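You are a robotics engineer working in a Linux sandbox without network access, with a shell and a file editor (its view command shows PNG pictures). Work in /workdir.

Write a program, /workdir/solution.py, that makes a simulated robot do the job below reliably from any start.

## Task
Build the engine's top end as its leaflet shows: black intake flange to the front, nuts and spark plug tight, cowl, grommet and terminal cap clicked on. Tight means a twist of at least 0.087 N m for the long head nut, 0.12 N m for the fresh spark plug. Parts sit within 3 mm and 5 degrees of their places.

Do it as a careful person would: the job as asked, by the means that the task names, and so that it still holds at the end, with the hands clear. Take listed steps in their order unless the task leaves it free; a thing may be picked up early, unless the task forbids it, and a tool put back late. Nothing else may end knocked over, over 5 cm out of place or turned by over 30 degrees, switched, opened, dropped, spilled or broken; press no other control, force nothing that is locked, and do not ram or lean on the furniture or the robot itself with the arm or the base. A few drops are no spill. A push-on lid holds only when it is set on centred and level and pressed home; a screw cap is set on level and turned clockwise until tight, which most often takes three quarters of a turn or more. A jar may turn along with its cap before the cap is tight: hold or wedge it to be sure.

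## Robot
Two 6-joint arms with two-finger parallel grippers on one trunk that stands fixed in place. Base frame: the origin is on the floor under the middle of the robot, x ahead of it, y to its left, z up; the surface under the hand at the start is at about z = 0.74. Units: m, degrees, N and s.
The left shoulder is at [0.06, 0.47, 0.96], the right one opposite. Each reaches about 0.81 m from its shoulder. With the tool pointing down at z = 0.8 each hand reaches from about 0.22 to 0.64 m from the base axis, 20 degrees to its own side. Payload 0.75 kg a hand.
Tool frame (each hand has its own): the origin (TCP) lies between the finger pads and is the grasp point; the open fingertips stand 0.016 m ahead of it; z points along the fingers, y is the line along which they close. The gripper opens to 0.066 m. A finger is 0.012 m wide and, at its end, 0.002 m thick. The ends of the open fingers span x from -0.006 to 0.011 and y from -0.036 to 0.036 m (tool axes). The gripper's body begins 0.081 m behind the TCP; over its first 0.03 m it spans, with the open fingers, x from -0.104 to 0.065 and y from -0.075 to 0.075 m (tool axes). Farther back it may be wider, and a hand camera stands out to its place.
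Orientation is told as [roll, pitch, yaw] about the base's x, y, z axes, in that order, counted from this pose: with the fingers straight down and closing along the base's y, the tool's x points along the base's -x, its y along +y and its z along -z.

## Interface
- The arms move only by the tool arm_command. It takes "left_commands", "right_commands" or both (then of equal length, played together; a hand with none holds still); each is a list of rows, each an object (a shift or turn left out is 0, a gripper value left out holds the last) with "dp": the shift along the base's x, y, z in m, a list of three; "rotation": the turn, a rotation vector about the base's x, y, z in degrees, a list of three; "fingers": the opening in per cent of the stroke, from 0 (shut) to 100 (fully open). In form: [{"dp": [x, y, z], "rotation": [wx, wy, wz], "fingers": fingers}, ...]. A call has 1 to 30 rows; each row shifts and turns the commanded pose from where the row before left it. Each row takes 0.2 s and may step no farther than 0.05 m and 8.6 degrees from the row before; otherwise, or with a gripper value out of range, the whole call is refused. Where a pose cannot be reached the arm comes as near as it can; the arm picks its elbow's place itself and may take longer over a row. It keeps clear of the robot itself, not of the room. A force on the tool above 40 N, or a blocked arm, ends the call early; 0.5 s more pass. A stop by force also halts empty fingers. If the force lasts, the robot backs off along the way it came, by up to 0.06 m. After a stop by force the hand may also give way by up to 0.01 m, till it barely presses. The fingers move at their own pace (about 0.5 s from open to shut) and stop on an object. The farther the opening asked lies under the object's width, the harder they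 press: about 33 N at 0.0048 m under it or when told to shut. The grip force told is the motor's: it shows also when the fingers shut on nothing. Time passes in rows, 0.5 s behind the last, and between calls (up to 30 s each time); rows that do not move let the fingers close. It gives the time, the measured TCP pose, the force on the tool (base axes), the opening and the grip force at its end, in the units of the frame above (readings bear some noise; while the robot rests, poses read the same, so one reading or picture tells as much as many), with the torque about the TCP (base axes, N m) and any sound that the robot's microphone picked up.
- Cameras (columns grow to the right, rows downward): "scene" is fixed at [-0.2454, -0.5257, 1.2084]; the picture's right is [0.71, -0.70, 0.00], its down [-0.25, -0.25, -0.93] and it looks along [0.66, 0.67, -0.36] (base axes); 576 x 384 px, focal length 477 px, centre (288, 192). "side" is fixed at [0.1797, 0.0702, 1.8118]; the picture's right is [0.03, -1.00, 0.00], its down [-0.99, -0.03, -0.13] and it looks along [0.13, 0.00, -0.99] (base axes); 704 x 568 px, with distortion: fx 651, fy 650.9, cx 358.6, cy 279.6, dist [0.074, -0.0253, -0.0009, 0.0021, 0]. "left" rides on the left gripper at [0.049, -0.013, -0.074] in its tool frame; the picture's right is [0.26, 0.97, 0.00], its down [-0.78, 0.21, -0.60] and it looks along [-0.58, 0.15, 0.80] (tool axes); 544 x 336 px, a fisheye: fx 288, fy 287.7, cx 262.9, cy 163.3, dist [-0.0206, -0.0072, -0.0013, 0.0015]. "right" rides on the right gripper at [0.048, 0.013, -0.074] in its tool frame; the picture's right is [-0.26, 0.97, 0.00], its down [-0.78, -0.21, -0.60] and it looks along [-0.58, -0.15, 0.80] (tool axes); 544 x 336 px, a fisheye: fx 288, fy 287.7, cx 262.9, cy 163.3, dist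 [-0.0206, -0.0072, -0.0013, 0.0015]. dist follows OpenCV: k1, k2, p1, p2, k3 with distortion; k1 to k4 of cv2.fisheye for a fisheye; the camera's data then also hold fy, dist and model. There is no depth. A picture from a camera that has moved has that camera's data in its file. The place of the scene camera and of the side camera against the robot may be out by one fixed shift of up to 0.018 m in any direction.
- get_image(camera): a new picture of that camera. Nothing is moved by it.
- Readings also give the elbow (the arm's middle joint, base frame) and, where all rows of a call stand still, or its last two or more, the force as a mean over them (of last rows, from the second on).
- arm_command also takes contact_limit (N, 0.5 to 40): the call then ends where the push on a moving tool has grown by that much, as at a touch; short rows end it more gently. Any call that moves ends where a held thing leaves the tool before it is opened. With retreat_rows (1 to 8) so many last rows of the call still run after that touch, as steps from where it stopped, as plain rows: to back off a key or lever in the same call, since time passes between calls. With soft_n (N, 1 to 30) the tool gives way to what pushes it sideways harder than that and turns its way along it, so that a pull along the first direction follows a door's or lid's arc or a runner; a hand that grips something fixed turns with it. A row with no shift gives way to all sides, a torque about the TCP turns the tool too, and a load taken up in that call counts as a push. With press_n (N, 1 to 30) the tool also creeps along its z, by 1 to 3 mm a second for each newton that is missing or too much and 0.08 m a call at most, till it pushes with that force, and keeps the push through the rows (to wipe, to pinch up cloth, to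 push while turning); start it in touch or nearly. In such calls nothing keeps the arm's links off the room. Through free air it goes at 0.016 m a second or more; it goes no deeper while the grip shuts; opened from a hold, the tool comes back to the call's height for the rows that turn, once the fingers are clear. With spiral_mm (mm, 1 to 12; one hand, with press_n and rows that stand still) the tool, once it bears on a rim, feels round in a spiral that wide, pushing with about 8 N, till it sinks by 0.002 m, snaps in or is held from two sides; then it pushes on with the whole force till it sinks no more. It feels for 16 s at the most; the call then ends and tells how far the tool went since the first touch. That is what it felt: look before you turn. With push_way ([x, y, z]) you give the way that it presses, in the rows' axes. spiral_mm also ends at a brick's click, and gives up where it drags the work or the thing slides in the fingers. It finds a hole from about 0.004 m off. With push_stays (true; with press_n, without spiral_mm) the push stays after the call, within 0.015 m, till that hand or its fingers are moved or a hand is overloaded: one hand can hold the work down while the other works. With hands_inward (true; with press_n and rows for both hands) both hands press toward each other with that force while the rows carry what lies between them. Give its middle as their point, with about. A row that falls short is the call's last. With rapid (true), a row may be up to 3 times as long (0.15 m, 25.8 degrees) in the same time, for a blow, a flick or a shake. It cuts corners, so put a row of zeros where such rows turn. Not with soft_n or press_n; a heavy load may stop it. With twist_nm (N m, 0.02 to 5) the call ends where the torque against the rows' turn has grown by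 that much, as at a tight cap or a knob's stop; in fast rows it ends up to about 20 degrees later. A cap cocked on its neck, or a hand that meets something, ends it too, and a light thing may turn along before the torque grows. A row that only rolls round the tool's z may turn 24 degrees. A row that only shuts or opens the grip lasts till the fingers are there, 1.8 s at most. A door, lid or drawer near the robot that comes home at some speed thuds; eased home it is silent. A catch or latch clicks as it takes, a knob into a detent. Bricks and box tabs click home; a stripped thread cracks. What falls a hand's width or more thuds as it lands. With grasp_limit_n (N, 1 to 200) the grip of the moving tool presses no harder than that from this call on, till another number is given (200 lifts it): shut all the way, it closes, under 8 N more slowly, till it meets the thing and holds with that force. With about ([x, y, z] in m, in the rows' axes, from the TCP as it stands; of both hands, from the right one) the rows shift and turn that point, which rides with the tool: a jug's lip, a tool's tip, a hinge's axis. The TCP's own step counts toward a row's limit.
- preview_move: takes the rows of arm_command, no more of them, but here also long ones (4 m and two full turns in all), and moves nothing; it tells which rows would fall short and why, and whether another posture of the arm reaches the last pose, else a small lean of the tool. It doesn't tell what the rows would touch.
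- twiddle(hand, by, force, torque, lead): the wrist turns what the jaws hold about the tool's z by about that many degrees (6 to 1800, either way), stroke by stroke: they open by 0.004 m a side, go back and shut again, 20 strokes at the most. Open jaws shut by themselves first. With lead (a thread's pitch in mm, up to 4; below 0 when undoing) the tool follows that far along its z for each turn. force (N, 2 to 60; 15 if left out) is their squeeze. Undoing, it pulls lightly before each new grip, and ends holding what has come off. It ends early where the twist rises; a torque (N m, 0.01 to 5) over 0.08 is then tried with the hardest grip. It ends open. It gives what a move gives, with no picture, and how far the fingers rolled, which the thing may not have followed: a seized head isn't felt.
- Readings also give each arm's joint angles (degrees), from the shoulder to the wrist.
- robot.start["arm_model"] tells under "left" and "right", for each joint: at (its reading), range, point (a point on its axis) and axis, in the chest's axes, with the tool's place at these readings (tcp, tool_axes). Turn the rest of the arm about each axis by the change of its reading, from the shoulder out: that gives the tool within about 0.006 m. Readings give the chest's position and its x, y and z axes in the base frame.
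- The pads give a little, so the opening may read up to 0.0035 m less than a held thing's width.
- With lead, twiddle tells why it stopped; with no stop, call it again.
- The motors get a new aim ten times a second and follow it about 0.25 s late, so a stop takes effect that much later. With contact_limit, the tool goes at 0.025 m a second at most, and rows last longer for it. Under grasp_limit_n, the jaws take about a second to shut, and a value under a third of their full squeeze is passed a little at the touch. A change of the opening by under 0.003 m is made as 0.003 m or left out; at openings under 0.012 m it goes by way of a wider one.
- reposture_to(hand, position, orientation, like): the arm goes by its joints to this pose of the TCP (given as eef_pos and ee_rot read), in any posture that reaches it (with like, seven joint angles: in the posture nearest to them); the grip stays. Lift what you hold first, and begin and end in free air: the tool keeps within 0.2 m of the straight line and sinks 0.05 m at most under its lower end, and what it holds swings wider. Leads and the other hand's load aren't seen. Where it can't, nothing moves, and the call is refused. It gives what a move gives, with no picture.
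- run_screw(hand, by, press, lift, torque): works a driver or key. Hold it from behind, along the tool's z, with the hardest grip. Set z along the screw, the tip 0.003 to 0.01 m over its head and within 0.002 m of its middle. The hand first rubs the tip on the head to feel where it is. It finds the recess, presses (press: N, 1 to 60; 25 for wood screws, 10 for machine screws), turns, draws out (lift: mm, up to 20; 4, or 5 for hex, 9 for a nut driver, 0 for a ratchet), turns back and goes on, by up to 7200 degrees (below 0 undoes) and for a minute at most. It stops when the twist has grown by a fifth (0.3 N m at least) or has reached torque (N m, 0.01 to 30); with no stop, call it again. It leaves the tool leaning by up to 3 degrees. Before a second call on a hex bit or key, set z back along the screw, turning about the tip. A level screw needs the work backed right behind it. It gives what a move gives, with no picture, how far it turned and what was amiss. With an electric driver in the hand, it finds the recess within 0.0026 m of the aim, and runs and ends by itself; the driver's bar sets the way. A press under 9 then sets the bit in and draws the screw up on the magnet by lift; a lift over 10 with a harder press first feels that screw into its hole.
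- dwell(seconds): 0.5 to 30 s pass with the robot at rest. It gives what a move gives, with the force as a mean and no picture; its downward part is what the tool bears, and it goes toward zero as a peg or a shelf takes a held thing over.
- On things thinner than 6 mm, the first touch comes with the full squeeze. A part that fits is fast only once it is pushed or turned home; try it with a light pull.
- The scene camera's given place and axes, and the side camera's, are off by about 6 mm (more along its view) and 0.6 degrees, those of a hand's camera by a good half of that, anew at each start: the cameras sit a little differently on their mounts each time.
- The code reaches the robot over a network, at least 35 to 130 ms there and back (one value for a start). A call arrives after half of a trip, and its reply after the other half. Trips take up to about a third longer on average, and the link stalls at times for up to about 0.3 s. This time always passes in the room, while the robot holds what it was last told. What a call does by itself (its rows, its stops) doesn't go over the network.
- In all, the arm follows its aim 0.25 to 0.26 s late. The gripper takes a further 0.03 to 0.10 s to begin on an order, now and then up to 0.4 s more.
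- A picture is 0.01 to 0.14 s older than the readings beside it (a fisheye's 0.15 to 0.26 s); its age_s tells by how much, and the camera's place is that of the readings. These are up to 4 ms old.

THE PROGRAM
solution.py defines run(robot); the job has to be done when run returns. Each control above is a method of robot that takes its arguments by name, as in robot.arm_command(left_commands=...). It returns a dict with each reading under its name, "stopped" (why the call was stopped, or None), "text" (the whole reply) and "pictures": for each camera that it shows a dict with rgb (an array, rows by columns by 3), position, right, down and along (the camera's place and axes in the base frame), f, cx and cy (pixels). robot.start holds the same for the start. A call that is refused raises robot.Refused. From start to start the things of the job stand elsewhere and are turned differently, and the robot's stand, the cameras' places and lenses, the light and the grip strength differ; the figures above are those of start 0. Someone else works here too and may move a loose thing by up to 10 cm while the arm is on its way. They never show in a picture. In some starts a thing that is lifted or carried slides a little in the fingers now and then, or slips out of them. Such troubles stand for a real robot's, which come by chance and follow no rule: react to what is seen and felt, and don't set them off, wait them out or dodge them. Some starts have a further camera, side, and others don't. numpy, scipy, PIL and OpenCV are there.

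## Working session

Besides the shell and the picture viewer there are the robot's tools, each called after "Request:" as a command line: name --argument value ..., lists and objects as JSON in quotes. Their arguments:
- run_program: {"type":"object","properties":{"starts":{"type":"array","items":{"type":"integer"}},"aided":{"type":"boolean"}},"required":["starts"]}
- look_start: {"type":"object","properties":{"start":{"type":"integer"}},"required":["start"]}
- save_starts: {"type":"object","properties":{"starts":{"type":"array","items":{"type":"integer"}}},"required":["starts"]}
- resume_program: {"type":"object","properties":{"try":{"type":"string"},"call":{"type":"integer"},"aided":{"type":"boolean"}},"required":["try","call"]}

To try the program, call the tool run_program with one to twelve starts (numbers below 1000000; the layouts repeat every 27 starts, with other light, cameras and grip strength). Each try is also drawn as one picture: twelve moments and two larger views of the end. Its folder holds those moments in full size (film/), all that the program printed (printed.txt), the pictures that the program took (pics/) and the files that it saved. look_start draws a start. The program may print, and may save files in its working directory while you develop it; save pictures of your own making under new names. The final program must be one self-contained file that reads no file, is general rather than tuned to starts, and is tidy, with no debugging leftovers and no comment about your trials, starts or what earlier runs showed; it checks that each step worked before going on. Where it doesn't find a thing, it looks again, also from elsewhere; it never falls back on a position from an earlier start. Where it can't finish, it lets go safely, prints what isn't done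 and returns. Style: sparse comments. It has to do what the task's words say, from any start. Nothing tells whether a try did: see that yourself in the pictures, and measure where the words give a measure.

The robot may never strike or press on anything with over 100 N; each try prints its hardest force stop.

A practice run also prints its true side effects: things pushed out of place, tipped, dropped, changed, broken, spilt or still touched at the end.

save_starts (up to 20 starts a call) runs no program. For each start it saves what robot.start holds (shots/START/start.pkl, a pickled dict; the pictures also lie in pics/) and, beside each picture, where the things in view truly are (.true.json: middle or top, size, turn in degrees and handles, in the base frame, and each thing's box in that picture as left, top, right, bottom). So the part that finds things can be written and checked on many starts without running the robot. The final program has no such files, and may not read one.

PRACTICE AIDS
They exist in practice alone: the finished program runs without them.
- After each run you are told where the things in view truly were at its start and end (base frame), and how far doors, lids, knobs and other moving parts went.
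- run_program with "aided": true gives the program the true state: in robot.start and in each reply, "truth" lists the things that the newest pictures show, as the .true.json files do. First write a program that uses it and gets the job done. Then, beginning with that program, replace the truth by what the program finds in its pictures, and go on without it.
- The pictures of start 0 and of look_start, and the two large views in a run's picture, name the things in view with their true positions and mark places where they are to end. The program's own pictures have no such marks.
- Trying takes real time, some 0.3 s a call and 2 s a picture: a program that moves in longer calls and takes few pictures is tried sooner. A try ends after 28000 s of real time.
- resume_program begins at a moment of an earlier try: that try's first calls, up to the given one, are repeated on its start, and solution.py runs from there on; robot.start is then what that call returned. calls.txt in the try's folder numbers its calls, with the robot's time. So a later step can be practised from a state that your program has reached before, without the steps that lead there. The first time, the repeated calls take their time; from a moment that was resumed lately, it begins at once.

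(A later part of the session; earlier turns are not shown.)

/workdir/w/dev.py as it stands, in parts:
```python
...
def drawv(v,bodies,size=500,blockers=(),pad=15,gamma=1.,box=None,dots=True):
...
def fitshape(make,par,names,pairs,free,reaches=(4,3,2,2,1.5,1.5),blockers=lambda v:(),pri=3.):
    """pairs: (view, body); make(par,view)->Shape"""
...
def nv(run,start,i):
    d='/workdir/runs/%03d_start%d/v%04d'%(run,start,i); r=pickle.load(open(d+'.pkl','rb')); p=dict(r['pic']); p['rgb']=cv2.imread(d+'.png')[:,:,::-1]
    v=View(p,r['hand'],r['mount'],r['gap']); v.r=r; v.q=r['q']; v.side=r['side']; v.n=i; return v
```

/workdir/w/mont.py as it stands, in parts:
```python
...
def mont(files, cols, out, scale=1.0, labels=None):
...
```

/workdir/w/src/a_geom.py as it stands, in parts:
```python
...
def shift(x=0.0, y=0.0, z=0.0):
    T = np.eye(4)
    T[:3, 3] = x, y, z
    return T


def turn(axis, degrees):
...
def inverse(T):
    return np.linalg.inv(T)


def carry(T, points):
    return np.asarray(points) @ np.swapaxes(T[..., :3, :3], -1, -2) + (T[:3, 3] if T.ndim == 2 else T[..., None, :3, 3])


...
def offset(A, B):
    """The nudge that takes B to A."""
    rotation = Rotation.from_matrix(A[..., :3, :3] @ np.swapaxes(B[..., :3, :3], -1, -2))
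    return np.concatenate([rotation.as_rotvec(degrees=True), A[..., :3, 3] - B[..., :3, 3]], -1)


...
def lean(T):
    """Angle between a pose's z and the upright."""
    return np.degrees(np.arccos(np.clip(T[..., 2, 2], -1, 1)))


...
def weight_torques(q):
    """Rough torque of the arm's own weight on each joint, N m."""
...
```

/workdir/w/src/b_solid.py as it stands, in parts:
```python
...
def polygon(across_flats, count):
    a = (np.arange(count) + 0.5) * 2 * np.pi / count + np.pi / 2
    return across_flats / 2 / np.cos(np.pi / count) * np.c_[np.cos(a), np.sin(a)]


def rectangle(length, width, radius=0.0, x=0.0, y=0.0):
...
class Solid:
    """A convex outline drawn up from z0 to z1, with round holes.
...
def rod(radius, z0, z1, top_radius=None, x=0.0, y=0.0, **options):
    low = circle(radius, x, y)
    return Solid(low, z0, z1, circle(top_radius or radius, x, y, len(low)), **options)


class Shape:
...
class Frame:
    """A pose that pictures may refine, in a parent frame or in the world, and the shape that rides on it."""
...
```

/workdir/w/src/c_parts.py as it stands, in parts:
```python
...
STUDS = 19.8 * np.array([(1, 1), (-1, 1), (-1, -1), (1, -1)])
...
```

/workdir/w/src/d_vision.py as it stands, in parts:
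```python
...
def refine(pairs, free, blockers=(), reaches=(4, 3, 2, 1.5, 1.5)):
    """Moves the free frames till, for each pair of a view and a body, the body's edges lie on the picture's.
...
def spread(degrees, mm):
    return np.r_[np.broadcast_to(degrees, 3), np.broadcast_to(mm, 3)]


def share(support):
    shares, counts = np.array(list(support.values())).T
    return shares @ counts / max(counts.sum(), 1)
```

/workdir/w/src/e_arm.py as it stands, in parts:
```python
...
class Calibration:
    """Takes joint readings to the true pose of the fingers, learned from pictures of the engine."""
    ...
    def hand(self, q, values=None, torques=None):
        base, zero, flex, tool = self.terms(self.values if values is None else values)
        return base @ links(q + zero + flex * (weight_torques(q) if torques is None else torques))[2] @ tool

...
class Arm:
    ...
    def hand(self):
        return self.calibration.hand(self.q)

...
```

View /workdir/w/m.png

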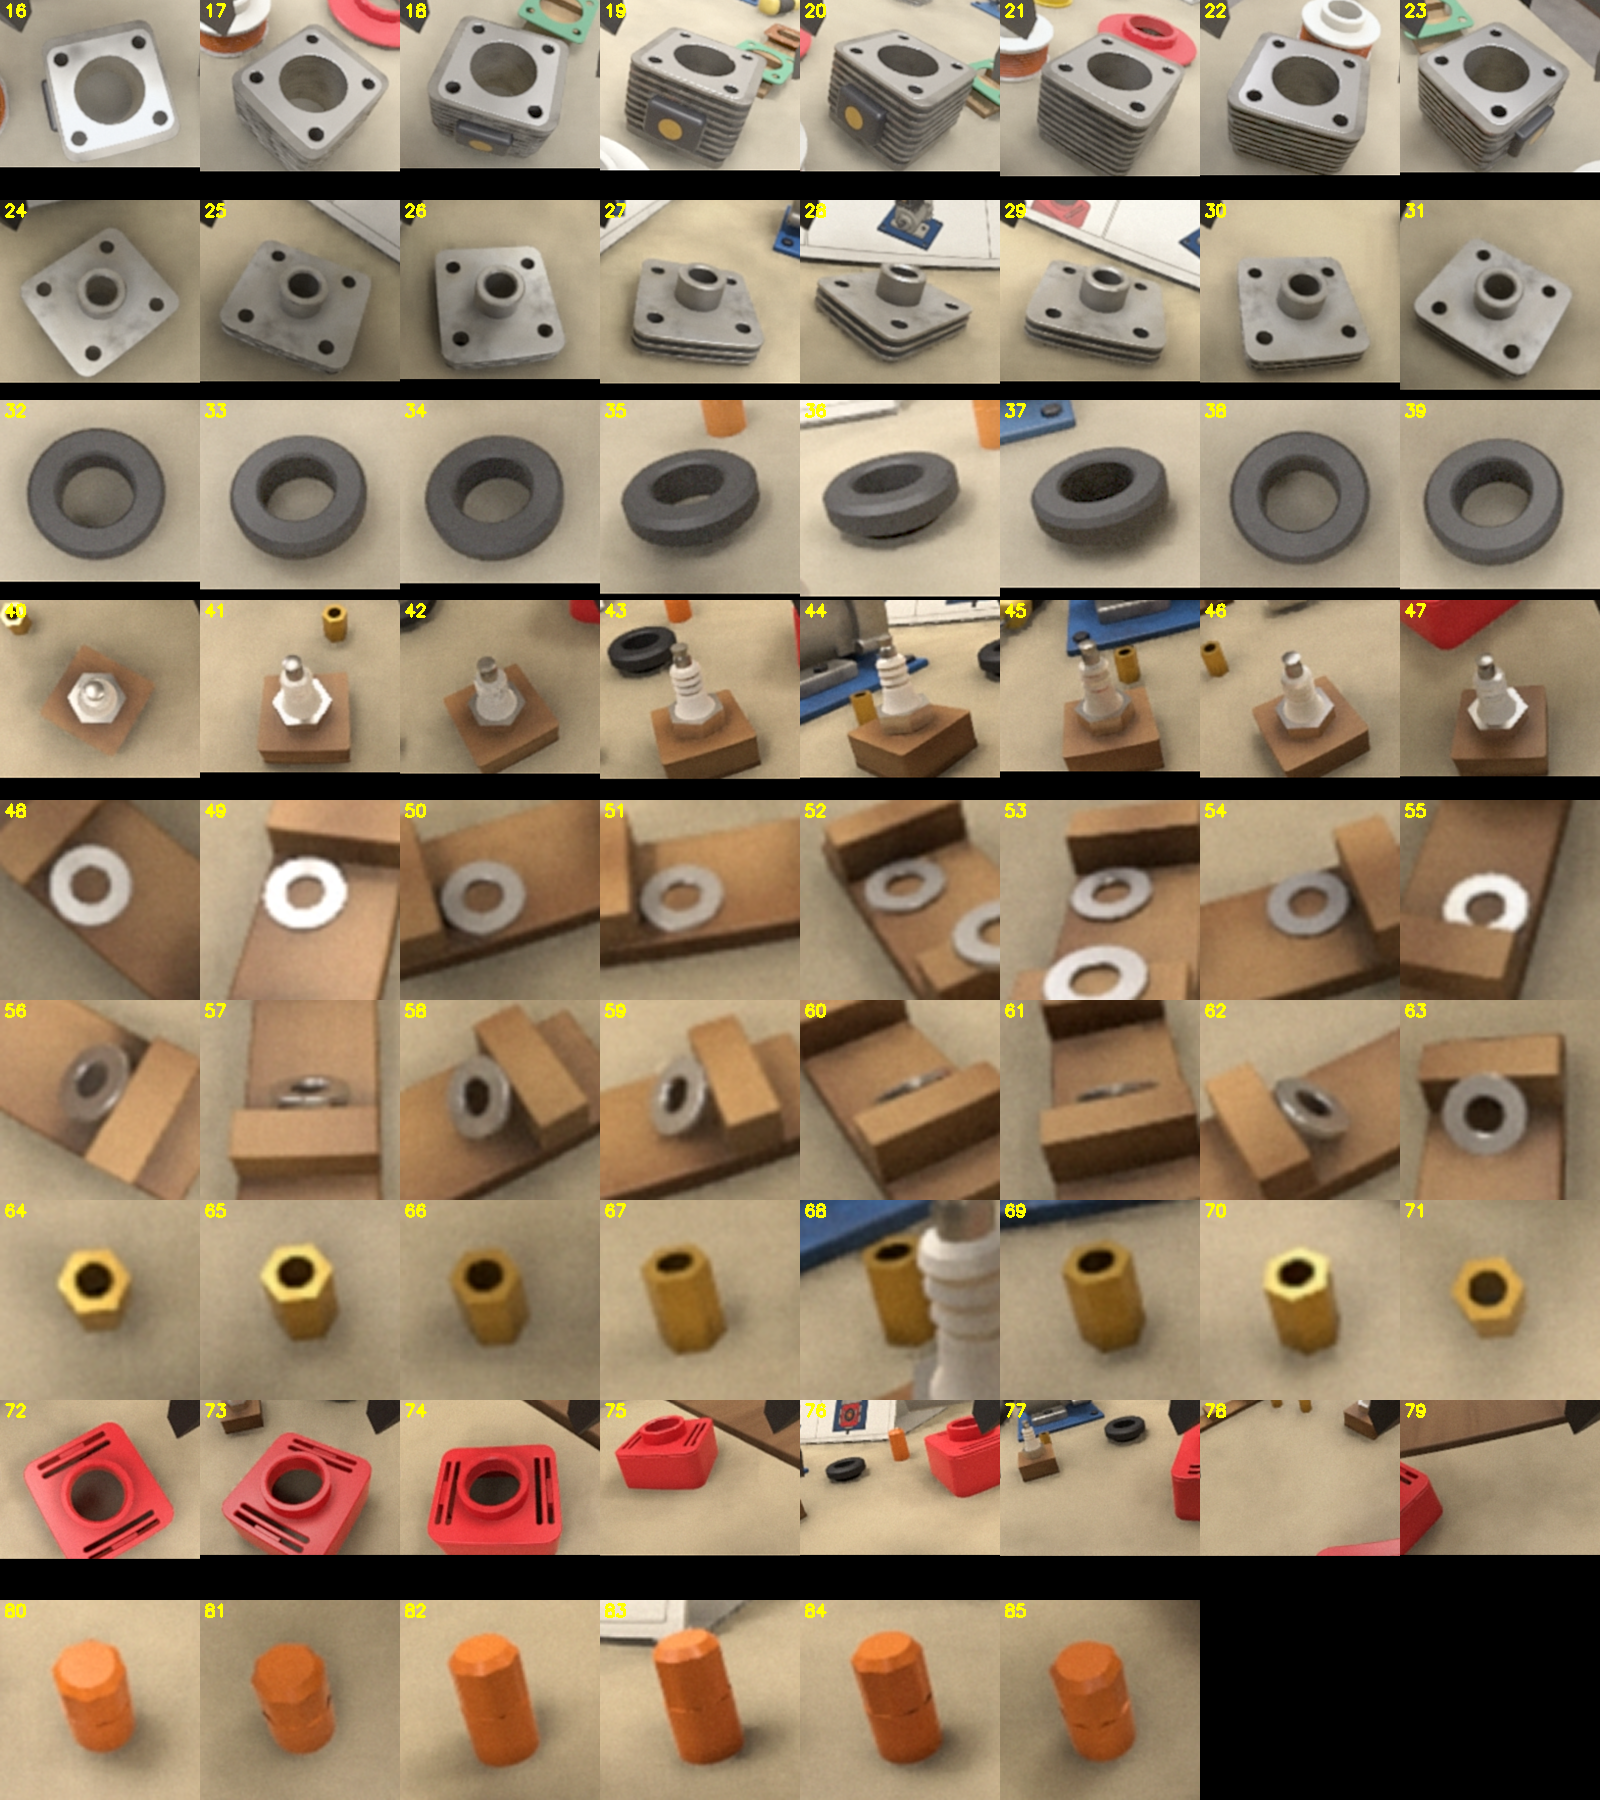

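View /workdir/w/m1.png

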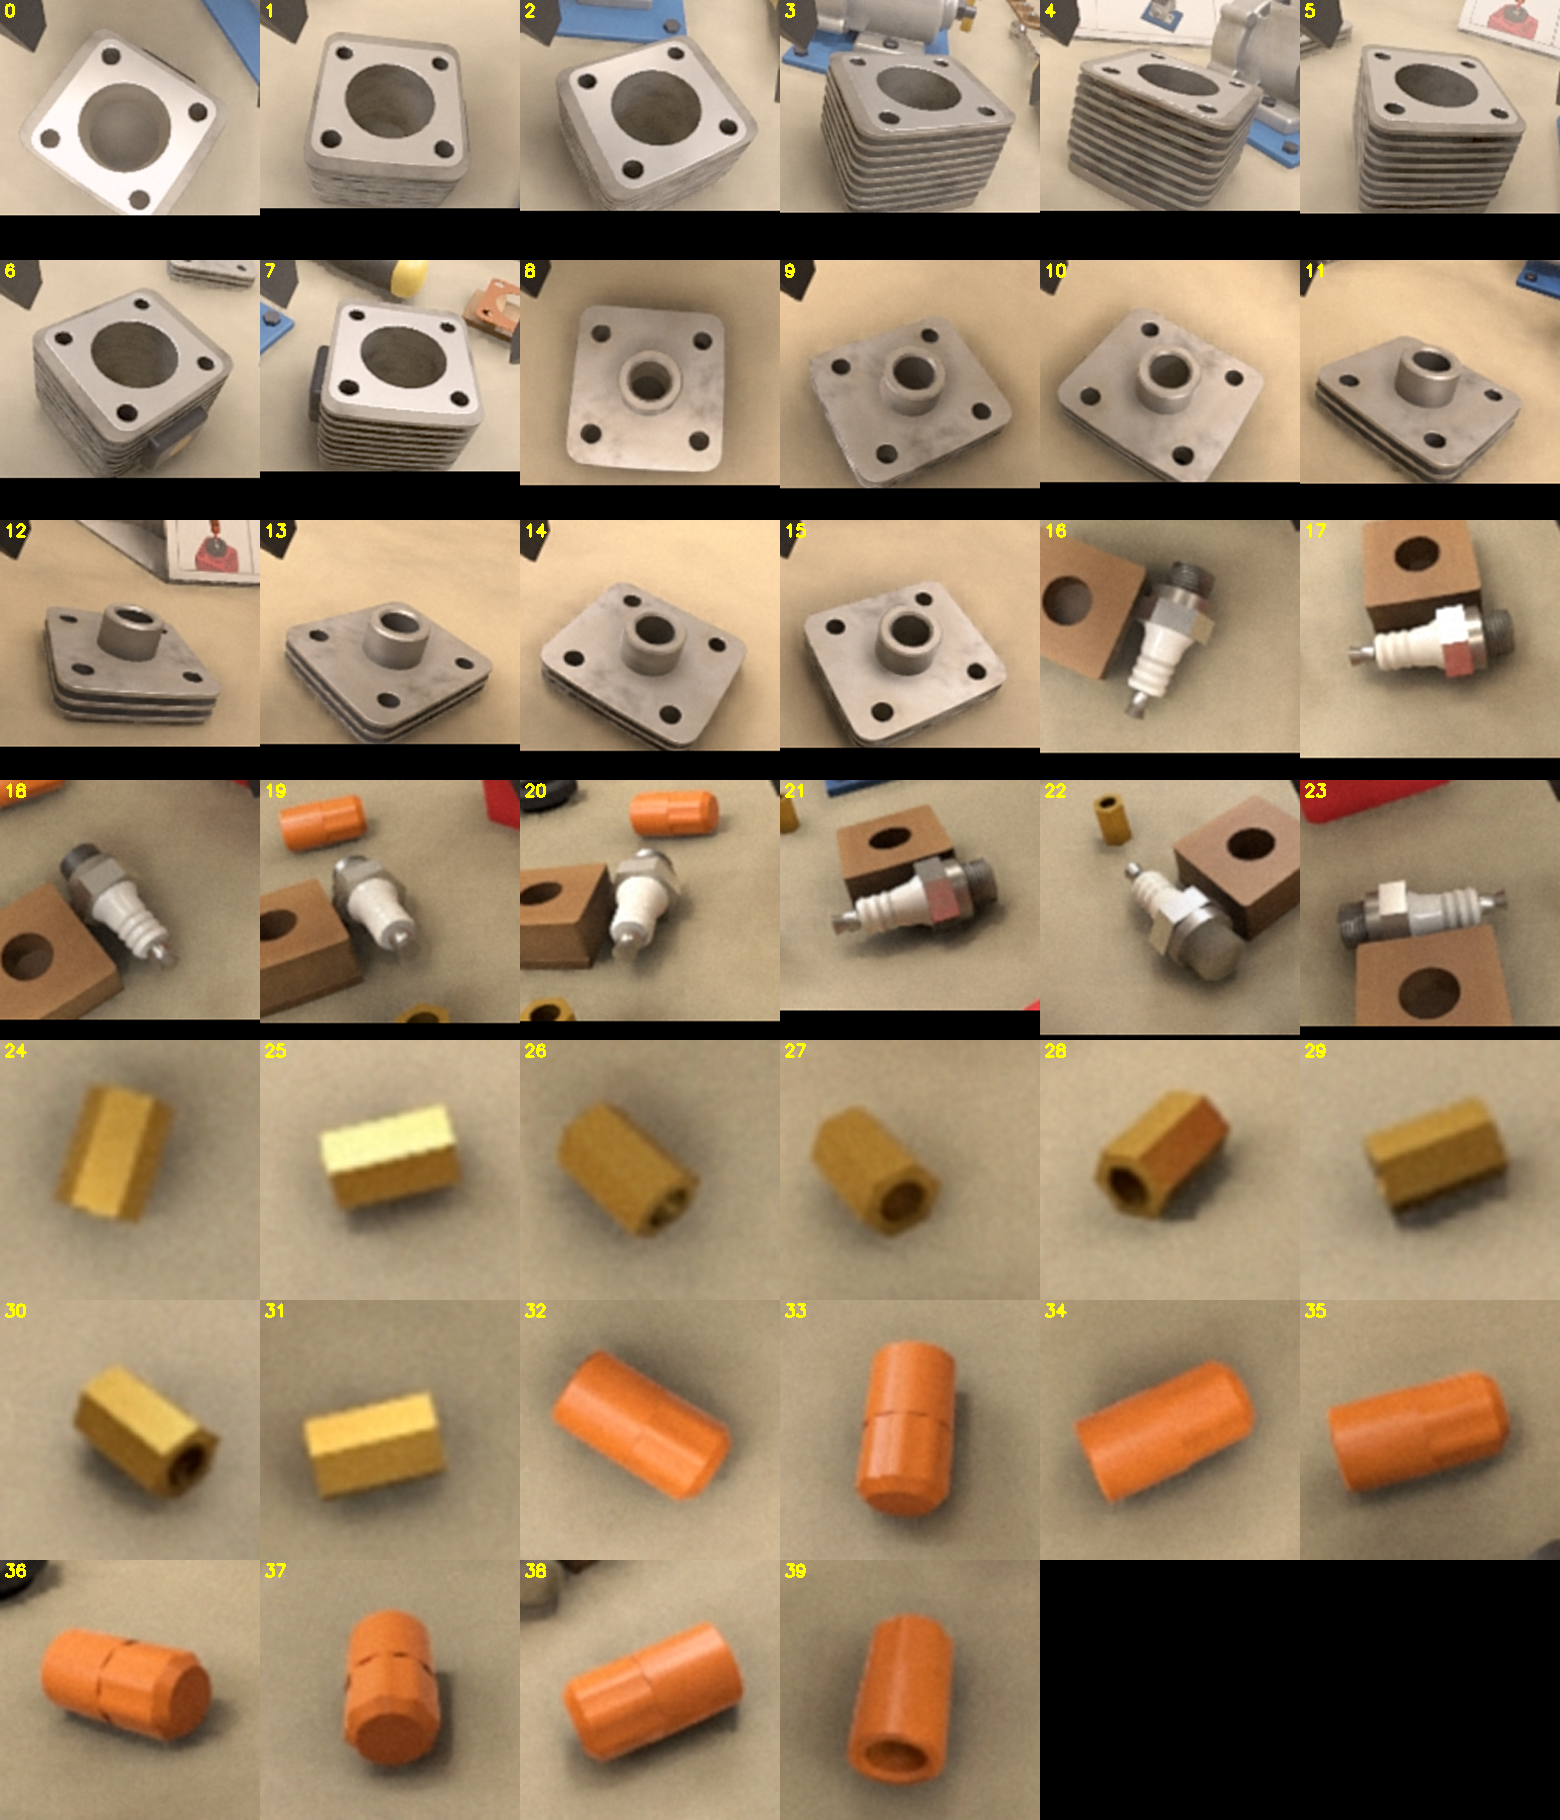

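```bash
cd /workdir; cat > w/h6.py <<'EOF'
exec(open('/workdir/w/dev.py').read())
def bolt(r): return [(x,y,r) for x,y in STUDS]
M={}
M['base']=lambda p,v:Shape(Solid(rectangle(p['L'],p['W'],p['r']),0,1.5,holes=[(0,0,p['R'])]+[(x*p['s']/19.8,y*p['s']/19.8,p['h']) for x,y in STUDS])),dict(L=56,W=60,r=6.3,R=18.7,h=3.65,s=19.8),'L W r R h s'
M['copper']=lambda p,v:Shape(Solid(rectangle(p['L'],p['W'],p['r']),0,1,holes=[(0,0,p['R'])]+[(x*p['s']/19.8,y*p['s']/19.8,p['h']) for x,y in STUDS])),dict(L=54,W=54,r=6.,R=17.5,h=3.65,s=19.8),'L W r R h s'
M['barrel']=lambda p,v:Shape(Solid(rectangle(p['L'],p['W'],p['r']),p['z0'],p['z1'],holes=[(0,0,p['R'])]+bolt(p['h']),show='tbsc'),
   Solid(rectangle(p['l'],p['l'],p['r2']),p['z1'],48,holes=[(0,0,p['R'])]+bolt(p['h']),show='thc'),
   Solid(rectangle(p['fh'],p['fw'],3),29,p['fx'],place=shift(z=p['fz'])@turn('y',-90),holes=[(0,0,p['port'])],show='tsh')),dict(L=58,W=64,r=8,z0=2.,z1=45.5,R=17,h=3.4,l=54,r2=6,fh=22,fw=28,fx=35,fz=24,port=6),'L W r z0 z1 R h l r2 fh fw fx fz port'
M['head']=lambda p,v:Shape(Solid(rectangle(p['L'],p['W'],p['r']),p['z0'],p['z1'],holes=bolt(p['h']),show='tbshc'),
   rod(p['R'],p['z1'],p['H'],holes=[(0,0,p['b'])],show='tbshc')),dict(L=58,W=64,r=8,z0=1,z1=14,h=3.4,R=11,H=28,b=7.2),'L W r z0 z1 h R H b'
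M['cowl']=lambda p,v:Shape(Solid(rectangle(p['L'],p['W'],p['r']),0,p['z1'],show='tbs'),rod(p['R'],p['z1'],p['H'],holes=[(0,0,p['b'])],show='tshc'),
   *[Solid(rectangle(p['sl'],p['sw'],y=s*p[k]),p['z1']-.1,p['z1'],show='t') for s in (1,-1) for k in ('s1','s2')]),dict(L=65,W=71,r=8,z1=34,R=18,H=43,b=14.5,sl=40,sw=2.6,s1=22.5,s2=28),'L W r z1 R H b sl sw s1 s2'
M['grommet']=lambda p,v:Shape(rod(p['R'],p['z1'],p['H'],holes=[(0,0,p['b'])],show='tbsh'),rod(p['r'],0,p['z1'],holes=[(0,0,p['b'])],show='bsh')),dict(R=21,z1=7.,H=15,b=11,r=14),'R z1 H b r'
M['cap']=lambda p,v:Shape(rod(p['R'],0,p['z1'],show='bs'),rod(p['R'],p['z1'],p['H'],p['r'],show='tbs')),dict(R=8.7,z1=30.5,H=33,r=6.5),'R z1 H r'
M['nut']=lambda p,v:Shape(Solid(polygon(p['F'],6),0,p['H'],holes=[(0,0,p['b'])],show='tbshc',pitch=1.)),dict(F=10,H=16,b=3),'F H b'
M['washer']=lambda p,v:Shape(rod(p['R'],0,p['H'],holes=[(0,0,p['b'])],pitch=1.)),dict(R=7,H=1.6,b=3.25),'R H b'
M['plug']=lambda p,v:Shape(rod(p['r0'],0,p['z0'],show='bs'),rod(p['r1'],p['z0'],p['z1'],show='bs'),Solid(polygon(p['F'],6),p['z1'],p['z2'],show='tbsc'),rod(p['r2'],p['z2'],p['z3'],p['r3'],show='s'),
   rod(p['r3'],p['z3'],p['z4'],show='ts'),rod(p['r4'],p['z4'],p['H'],show='ts')),dict(r0=7,z0=7,r1=9,z1=12,F=19,z2=19,r2=7.5,z3=28,r3=5.5,z4=41,r4=3,H=47),'r0 z0 r1 z1 F z2 r2 z3 r3 z4 r4 H'
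HT=dict(base=1.5,copper=1,barrel=48,head=28,cowl=43,grommet=15,cap=33,nut=16,washer=1.6,plug=47)
def go(key):
    make,par,names=M[key]; groups={}
    for run,st in ((14,0),(15,5)):
        for i,n,p,y,t in pickle.load(open('runs/%03d_start%d/index.pkl'%(run,st),'rb')):
            k=n.split()[0] if 'gasket' in n else n.split()[-1]
            if k==key and not(key=='cowl' and i>74) and not (key=='washer' and t>5): groups.setdefault((run,st,tuple(p),y,t),[]).append(i)
    pairs=[];free={}
    for (run,st,p,y,t),idx in groups.items():
        V=[nv(run,st,i) for i in idx]; sh=make(par,None); best=None
        for yaw in ([y+90] if t<5 else [y+a for a in (0,90,180,270)]):
          for spin in ((0,30) if key in('nut','plug') else (0,)):
            b=Frame(shift(*p)@turn('z',yaw)@turn('y',90*(t>5))@turn('z',spin)@shift(z=-HT[key]/2),sh)
            s,_=refine([(v,b) for v in V],{b:(b.local.copy(),spread(3,3))},reaches=(8,6,5,4,3,2))
            if best is None or share(s)>best[0]: best=share(s),b
        b=best[1]; free[b]=(b.local.copy(),spread(1,2))
        for v in V: pairs.append((v,b)); free[v.hand]=(v.hand.local.copy(),spread(.15,.6))
        b.p=np.array(p)
    print(key,end=' '); fitshape(make,par,names.split(),pairs,free,reaches=(5,4,3,3,2,2,1.5,1.5))
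    for b in dict.fromkeys(b for v,b in pairs): print('    mid-truth',carry(b.pose,[0,0,HT[key]/2])-b.p,'lean %.1f'%lean(b.pose))
    return [drawv(v,[b],300,gamma=.7) for v,b in pairs]
if __name__=='__main__':
    ims=[]
    for k in sys.argv[1:]:
        a=go(k); ims+=[a[i] for i in np.linspace(0,len(a)-1,5).astype(int)]
    mont(ims,5,'w/m.png')
EOF
python w/h6.py base copper barrel head cowl
```

```text
base L=54.77(0.13) W=58.73(0.14) r=5.88(0.15) R=18.77(0.05) h=3.70(0.02) s=19.64(0.05) | med 0.189 sup 0.89
    mid-truth [ 2.13 -1.76 -0.65] lean 0.2
copper L=52.92(0.12) W=52.97(0.12) r=5.96(0.14) R=17.30(0.04) h=3.69(0.02) s=19.64(0.05) | med 0.136 sup 0.93
    mid-truth [ 2.22 -1.82 -0.59] lean 0.3
barrel L=57.53(0.05) W=63.41(0.06) r=7.68(0.08) z0=2.37(0.10) z1=47.76(0.02) R=16.99(0.02) h=3.50(0.02) l=53.27(0.04) r2=5.88(0.12) fh=25.92(0.34) fw=26.64(0.17) fx=33.71(0.06) fz=22.08(0.14) port=7.18(0.18) | med 0.311 sup 0.68
    mid-truth [ 3.57 -3.47 -1.73] lean 2.3
    mid-truth [-0.2   1.78 -1.69] lean 0.4
head L=57.36(0.05) W=63.24(0.06) r=7.26(0.09) z0=0.89(1.10) z1=13.97(1.10) h=3.51(0.01) R=11.18(0.02) H=27.13(1.10) b=6.99(0.03) | med 0.235 sup 0.77
    mid-truth [ 1.14 -0.72 -1.24] lean 0.4
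    mid-truth [ 1.12 -0.69 -1.73] lean 0.3
cowl Traceback (most recent call last):
  File "/workdir/w/h6.py", line 43, in <module>
    a=go(k); ims+=[a[i] for i in np.linspace(0,len(a)-1,5).astype(int)]
  File "/workdir/w/h6.py", line 37, in go
    print(key,end=' '); fitshape(make,par,names.split(),pairs,free,reaches=(5,4,3,3,2,2,1.5,1.5))
                        ~~~~~~~~^^^^^^^^^^^^^^^^^^^^^^^^^^^^^^^^^^^^^^^^^^^^^^^^^^^^^^^^^^^^^^^^^
  File "<string>", line 41, in fitshape
ValueError: operands could not be broadcast together with shapes (1056,3) (1052,3) 
```

View /workdir/w/m.png

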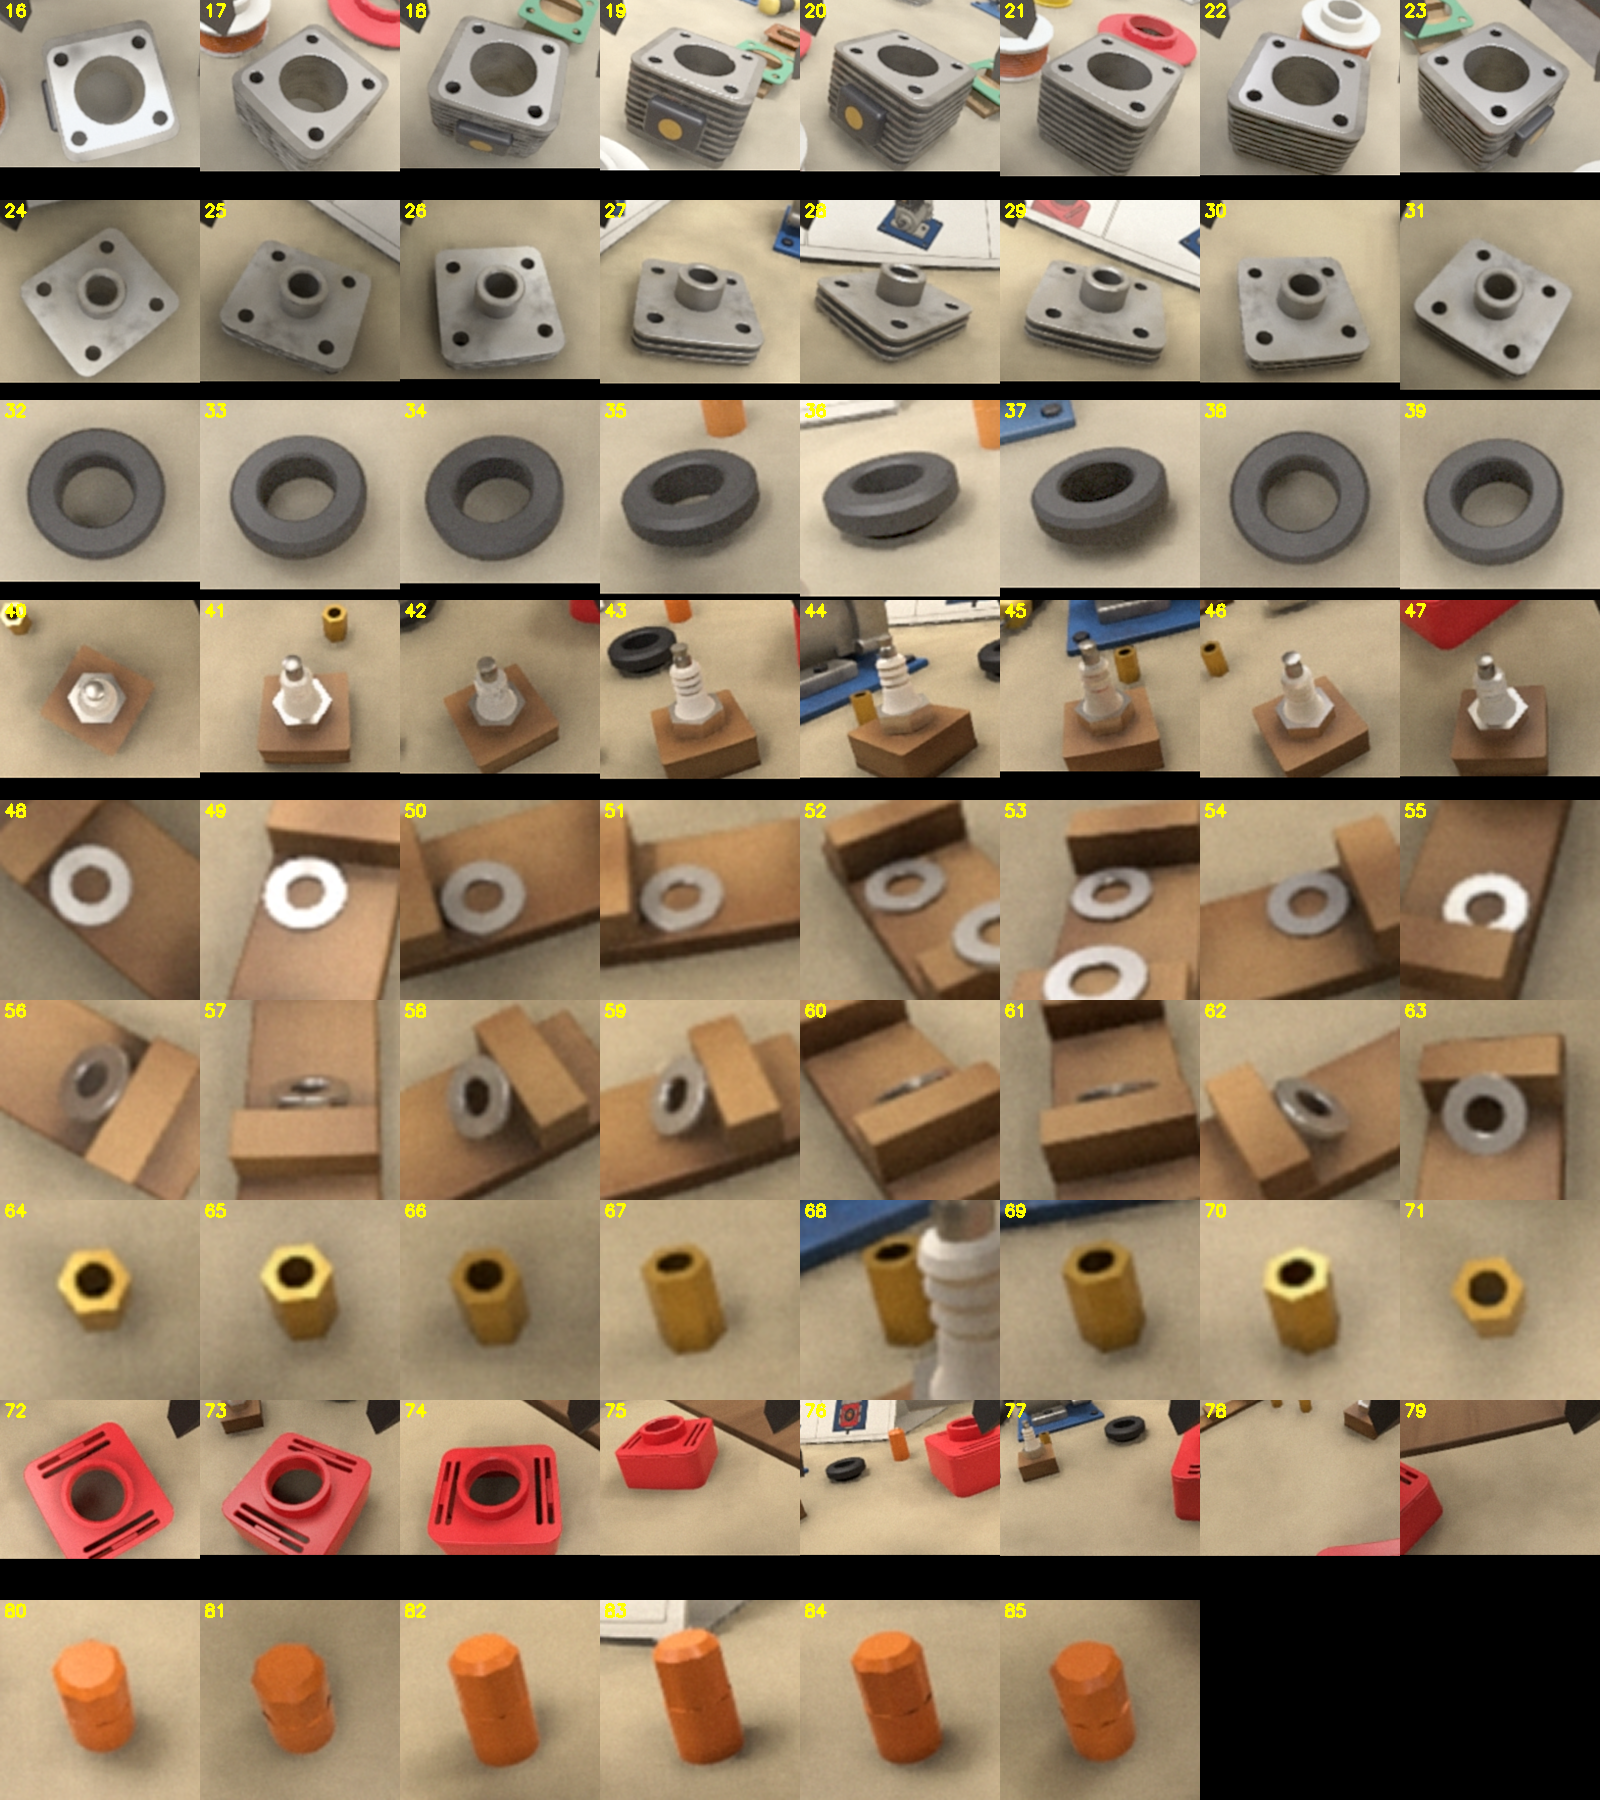

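```bash
cd /workdir; cat > w/h7.py <<'EOF'
exec(open('/workdir/w/dev.py').read())
for st in (0,5,17):
    C=pickle.load(open('runs/013_start%d/cal.pkl'%st,'rb'))
    for side in ('left','right'):
        c=C[side]; cal=Calibration(c['shoulder']); Q,S,W=map(np.array,zip(*c['sights'])); tq=weight_torques(Q); m=c['mount']; out=[]
        for loose in (1,10):
          SP=cal.SPREAD.copy(); SP[21:]*=loose
          for ks in (1e-6,.02):
            def f(v):
                cam=S@m; cam[:,:3,3]*=1+v[24]; e=np.einsum('nij,nj->ni',W,offset(cam@inverse(m),cal.hand(Q,v[:24],tq)))
                return np.r_[e.ravel(),v/np.r_[SP,ks]]
            r=least_squares(f,np.r_[c['values'],0],x_scale=np.r_[SP,ks]); print(st,side,loose,'cost %.1f k %.4f'%(r.cost,r.x[24]),r.x[:2],r.x[5],r.x[13:17],r.x[18:24])
EOF
python w/h7.py; cat w/g2.py | head -40
```

```text
0 left 1 cost 35.2 k 0.0000 [ 0.16 -0.23] -2.1737697526615705 [0.01 0.17 0.27 0.18] [ 0.02 -0.04  0.03  0.46  0.11 -0.02]
0 left 1 cost 24.8 k 0.0075 [ 0.25 -0.11] 1.1246287599727296 [-0.    0.05  0.32  0.26] [ 0.03 -0.04  0.03  0.92  0.11 -0.36]
0 left 10 cost 34.9 k 0.0000 [ 0.17 -0.23] -2.23075259226152 [0.01 0.17 0.25 0.18] [ 0.02 -0.05  0.03  0.51  0.12 -0.07]
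0 left 10 cost 22.8 k 0.0083 [ 0.3  -0.05] 0.6626290176214861 [-0.    0.02  0.19  0.19] [ 0.02 -0.04  0.03  1.1   0.1  -1.06]
0 right 1 cost 35.6 k 0.0000 [ 0.36 -0.4 ] -3.2533428480671103 [0.02 0.14 0.09 0.27] [ 0.    0.06 -0.01  0.5   0.26 -0.19]
0 right 1 cost 19.5 k 0.0085 [ 0.2  -0.27] 0.787443070097762 [0.01 0.03 0.25 0.27] [-0.01  0.06 -0.01  0.95  0.23 -0.38]
0 right 10 cost 34.9 k 0.0000 [ 0.33 -0.38] -3.7009797712211743 [0.02 0.13 0.02 0.23] [ 0.01  0.07 -0.01  0.56  0.29 -0.54]
0 right 10 cost 17.4 k 0.0090 [ 0.14 -0.23] 0.14926168142511576 [0.01 0.   0.12 0.18] [ 0.    0.06 -0.01  1.1   0.27 -1.09]
5 left 1 cost 25.3 k 0.0000 [-0.05 -0.35] -2.438370636300527 [-0.    0.11 -0.03  0.2 ] [-0.05  0.09  0.    0.66  0.18 -0.34]
5 left 1 cost 18.1 k 0.0071 [-0.04 -0.31] 0.45489607232823664 [-0.01  0.04  0.14  0.19] [-0.05  0.08  0.    1.05  0.1  -0.54]
5 left 10 cost 24.0 k 0.0000 [-0.01 -0.31] -3.2213079118934718 [ 0.    0.09 -0.16  0.12] [-0.05  0.09  0.    0.76  0.19 -1.  ]
5 left 10 cost 15.0 k 0.0082 [ 0.03 -0.25] -0.399000366075307 [-0.01 -0.01 -0.05  0.06] [-0.06  0.08  0.    1.28  0.09 -1.64]
5 right 1 cost 39.3 k 0.0000 [0.37 0.04] -3.7859886458059964 [0.03 0.1  0.19 0.28] [ 0.03  0.02  0.02  0.48  0.18 -0.14]
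5 right 1 cost 26.6 k 0.0074 [0.25 0.16] -0.178898088697734 [ 0.01 -0.    0.29  0.32] [ 0.02  0.01  0.02  0.89  0.2  -0.4 ]
5 right 10 cost 38.8 k 0.0000 [0.35 0.06] -4.125250056740223 [0.03 0.09 0.14 0.25] [ 0.03  0.02  0.02  0.54  0.21 -0.41]
5 right 10 cost 24.7 k 0.0080 [0.2  0.22] -0.8224181992742546 [ 0.01 -0.04  0.16  0.24] [ 0.02  0.01  0.02  1.05  0.24 -1.16]
17 left 1 cost 32.1 k 0.0000 [-0.26  0.09] -2.2216405582793297 [-0.    0.1   0.16  0.17] [-0.01 -0.07  0.    0.58  0.2  -0.38]
17 left 1 cost 19.3 k 0.0074 [-0.17  0.2 ] 1.798330268869291 [-0.02  0.08  0.23  0.11] [-0.01 -0.07  0.    1.01  0.11 -0.41]
17 left 10 cost 31.0 k 0.0000 [-0.21  0.14] -3.1122697991862265 [0.   0.08 0.05 0.09] [-0.   -0.07  0.    0.67  0.22 -1.04]
17 left 10 cost 17.0 k 0.0078 [-0.11  0.26] 1.053714112842158 [-0.02  0.05  0.11  0.02] [-0.01 -0.06  0.    1.17  0.12 -1.12]
17 right 1 cost 35.8 k 0.0000 [ 0.33 -0.15] -4.829416792197027 [0.03 0.04 0.26 0.36] [-0.04  0.04 -0.01  0.44  0.03 -0.3 ]
17 right 1 cost 22.2 k 0.0078 [0.14 0.01] -0.3236498546513179 [0.01 0.05 0.32 0.22] [-0.05  0.04 -0.01  0.88  0.02 -0.31]
17 right 10 cost 35.1 k 0.0000 [ 0.28 -0.1 ] -5.629413461405474 [0.03 0.03 0.16 0.28] [-0.04  0.04 -0.01  0.52  0.05 -0.9 ]
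17 right 10 cost 20.6 k 0.0081 [0.08 0.08] -0.9380565553933486 [0.01 0.03 0.21 0.13] [-0.05  0.04 -0.01  1.04  0.05 -0.94]
exec(open('/workdir/w/dev.py').read())
src=open('/workdir/w/g1.py').read(); exec(src[src.index('class Wire'):src.index('par=dict')]); fmake=make
fpar={'x0': -2.232, 'a': 0.357, 'y0': 0.071, 'k': 0.101, 'zt': 17.536, 'x1': 7.214, 'b': 0.208, 't0': 2.787, 'm': 0.431, 'xw': -2.388, 'a2': 0.208, 'xv': 7.882, 'a3': 0.359, 'dt': 71.873, 'dt2': 71.824, 'tz': 0.0, 'tz2': 0}
D=pickle.load(open('/workdir/w/cal.pkl','rb'))
ST=np.array([(1,1),(-1,1),(-1,-1),(1,-1)])*19.8
X=turn('y',90)
def make(p,v=None):
    S=[Solid(rectangle(p['pw'],p['ph'],x=p['px']),p['z0'],p['zpl'],pitch=4),
       Solid(rectangle(p['dx'],p['dy'],p['dr']),p['zd']-8,p['zd'],holes=[(0,0,p['rh'])],show='thc'),
       Solid(rectangle(56,60),5,74,show=''),
       rod(p['rp'],p['zd']-8,p['zp'],show='tsc'),
       rod(p['rf'],p['f0'],p['f1'],place=shift(z=p['zc'])@X,show='tbs',pitch=4),
       rod(17,-44,-28,place=shift(z=40)@X,show=''),rod(7,-60,-44,place=shift(z=40)@X,show=''),
       Solid(rectangle(44,96),5,13,show='')]
    S+=[rod(p['rs'],p['zd'],p['zt'],x=x,y=y,show='ts',pitch=3) for x,y in ST]
    S+=[rod(p['rb'],p['zpl'],p['zb'],x=p['px']+a*p['bx'],y=b*p['by'],show='tbs') for a in(1,-1) for b in (1,-1)]
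    return Shape(*S)
par=dict(pw=110,ph=130,px=9.8,z0=0,zpl=4.7,dx=56,dy=60,dr=6.3,zd=80.5,rh=18.3,rp=16.6,zp=108.3,rf=39,f0=33.8,f1=60.4,zc=45.1,rs=2.46,zt=153.9,rb=4.8,zb=8.7,bx=45.6,by=55.5)
eng=Frame(np.eye(4),make(par)); views={}
for (st,h),L in D.items():
    E=pickle.load(open('/workdir/runs/008_start%d/E.pkl'%st,'rb'))*1e3; W=shift(-E[0],-E[1],-740); vs=[]
    for i,d in enumerate(L):
        if d[1]<.62 or (i%2 and len(sys.argv)<2): continue
        v=old(8,int(d[0].split('/')[-1][:2]),st); v.W=W
        if not vs:
            cam=Frame(v.camera.local,parent=Frame(np.eye(4))); c0=v.camera; keep=v.clear.copy(); v.camera=cam; v.clear[3:-3,3:-3]=True; b=Frame(np.eye(4),fmake(fpar,v),cam.parent); m0=cam.local.copy()
            refine([v],[b],{cam:(m0,spread(2,4))},reaches=(25,20,15,10,8,6,4,3,2,1.5,1.5)); sup,_=refine([v],[b],{cam:(m0,spread(2,4))}); print(st,h,offset(cam.local,m0),list(sup.values())); v.camera=c0
        v.camera.local=cam.local; v.clear=v.clear_of_fingers()
        T=np.eye(4); T[:3,:3]=d[2]; T[:3,3]=d[3]; T=W@T; T[:3,3]*=.99; v.hand.local=T@inverse(cam.local); vs.append(v)
    views[st,h]=vs
allv=sum(views.values(),[])
if __name__=='__main__':
  free={v.hand:(v.hand.local.copy(),spread(2,5)) for v in allv}; pairs=[(v,eng) for v in allv]

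  fitshape(make,par,[k for k in par if k not in('z0',)],pairs,free,(3,2,2,1.5,1.5))
  print({k:round(float(x),2) for k,x in par.items()})
  pickle.dump({k:[(v.read,v.hand.local,v.W,refine([v],[eng],{v.hand:(v.hand.local.copy(),spread(2,5))},reaches=(1.5,))[1]) for v in vs] for k,vs in views.items()},open('/workdir/w/cal2.pkl','wb'))
  mont([drawv(v,[eng],480) for v in allv[3::10][:12]],4,'/workdir/w/m.png')
```

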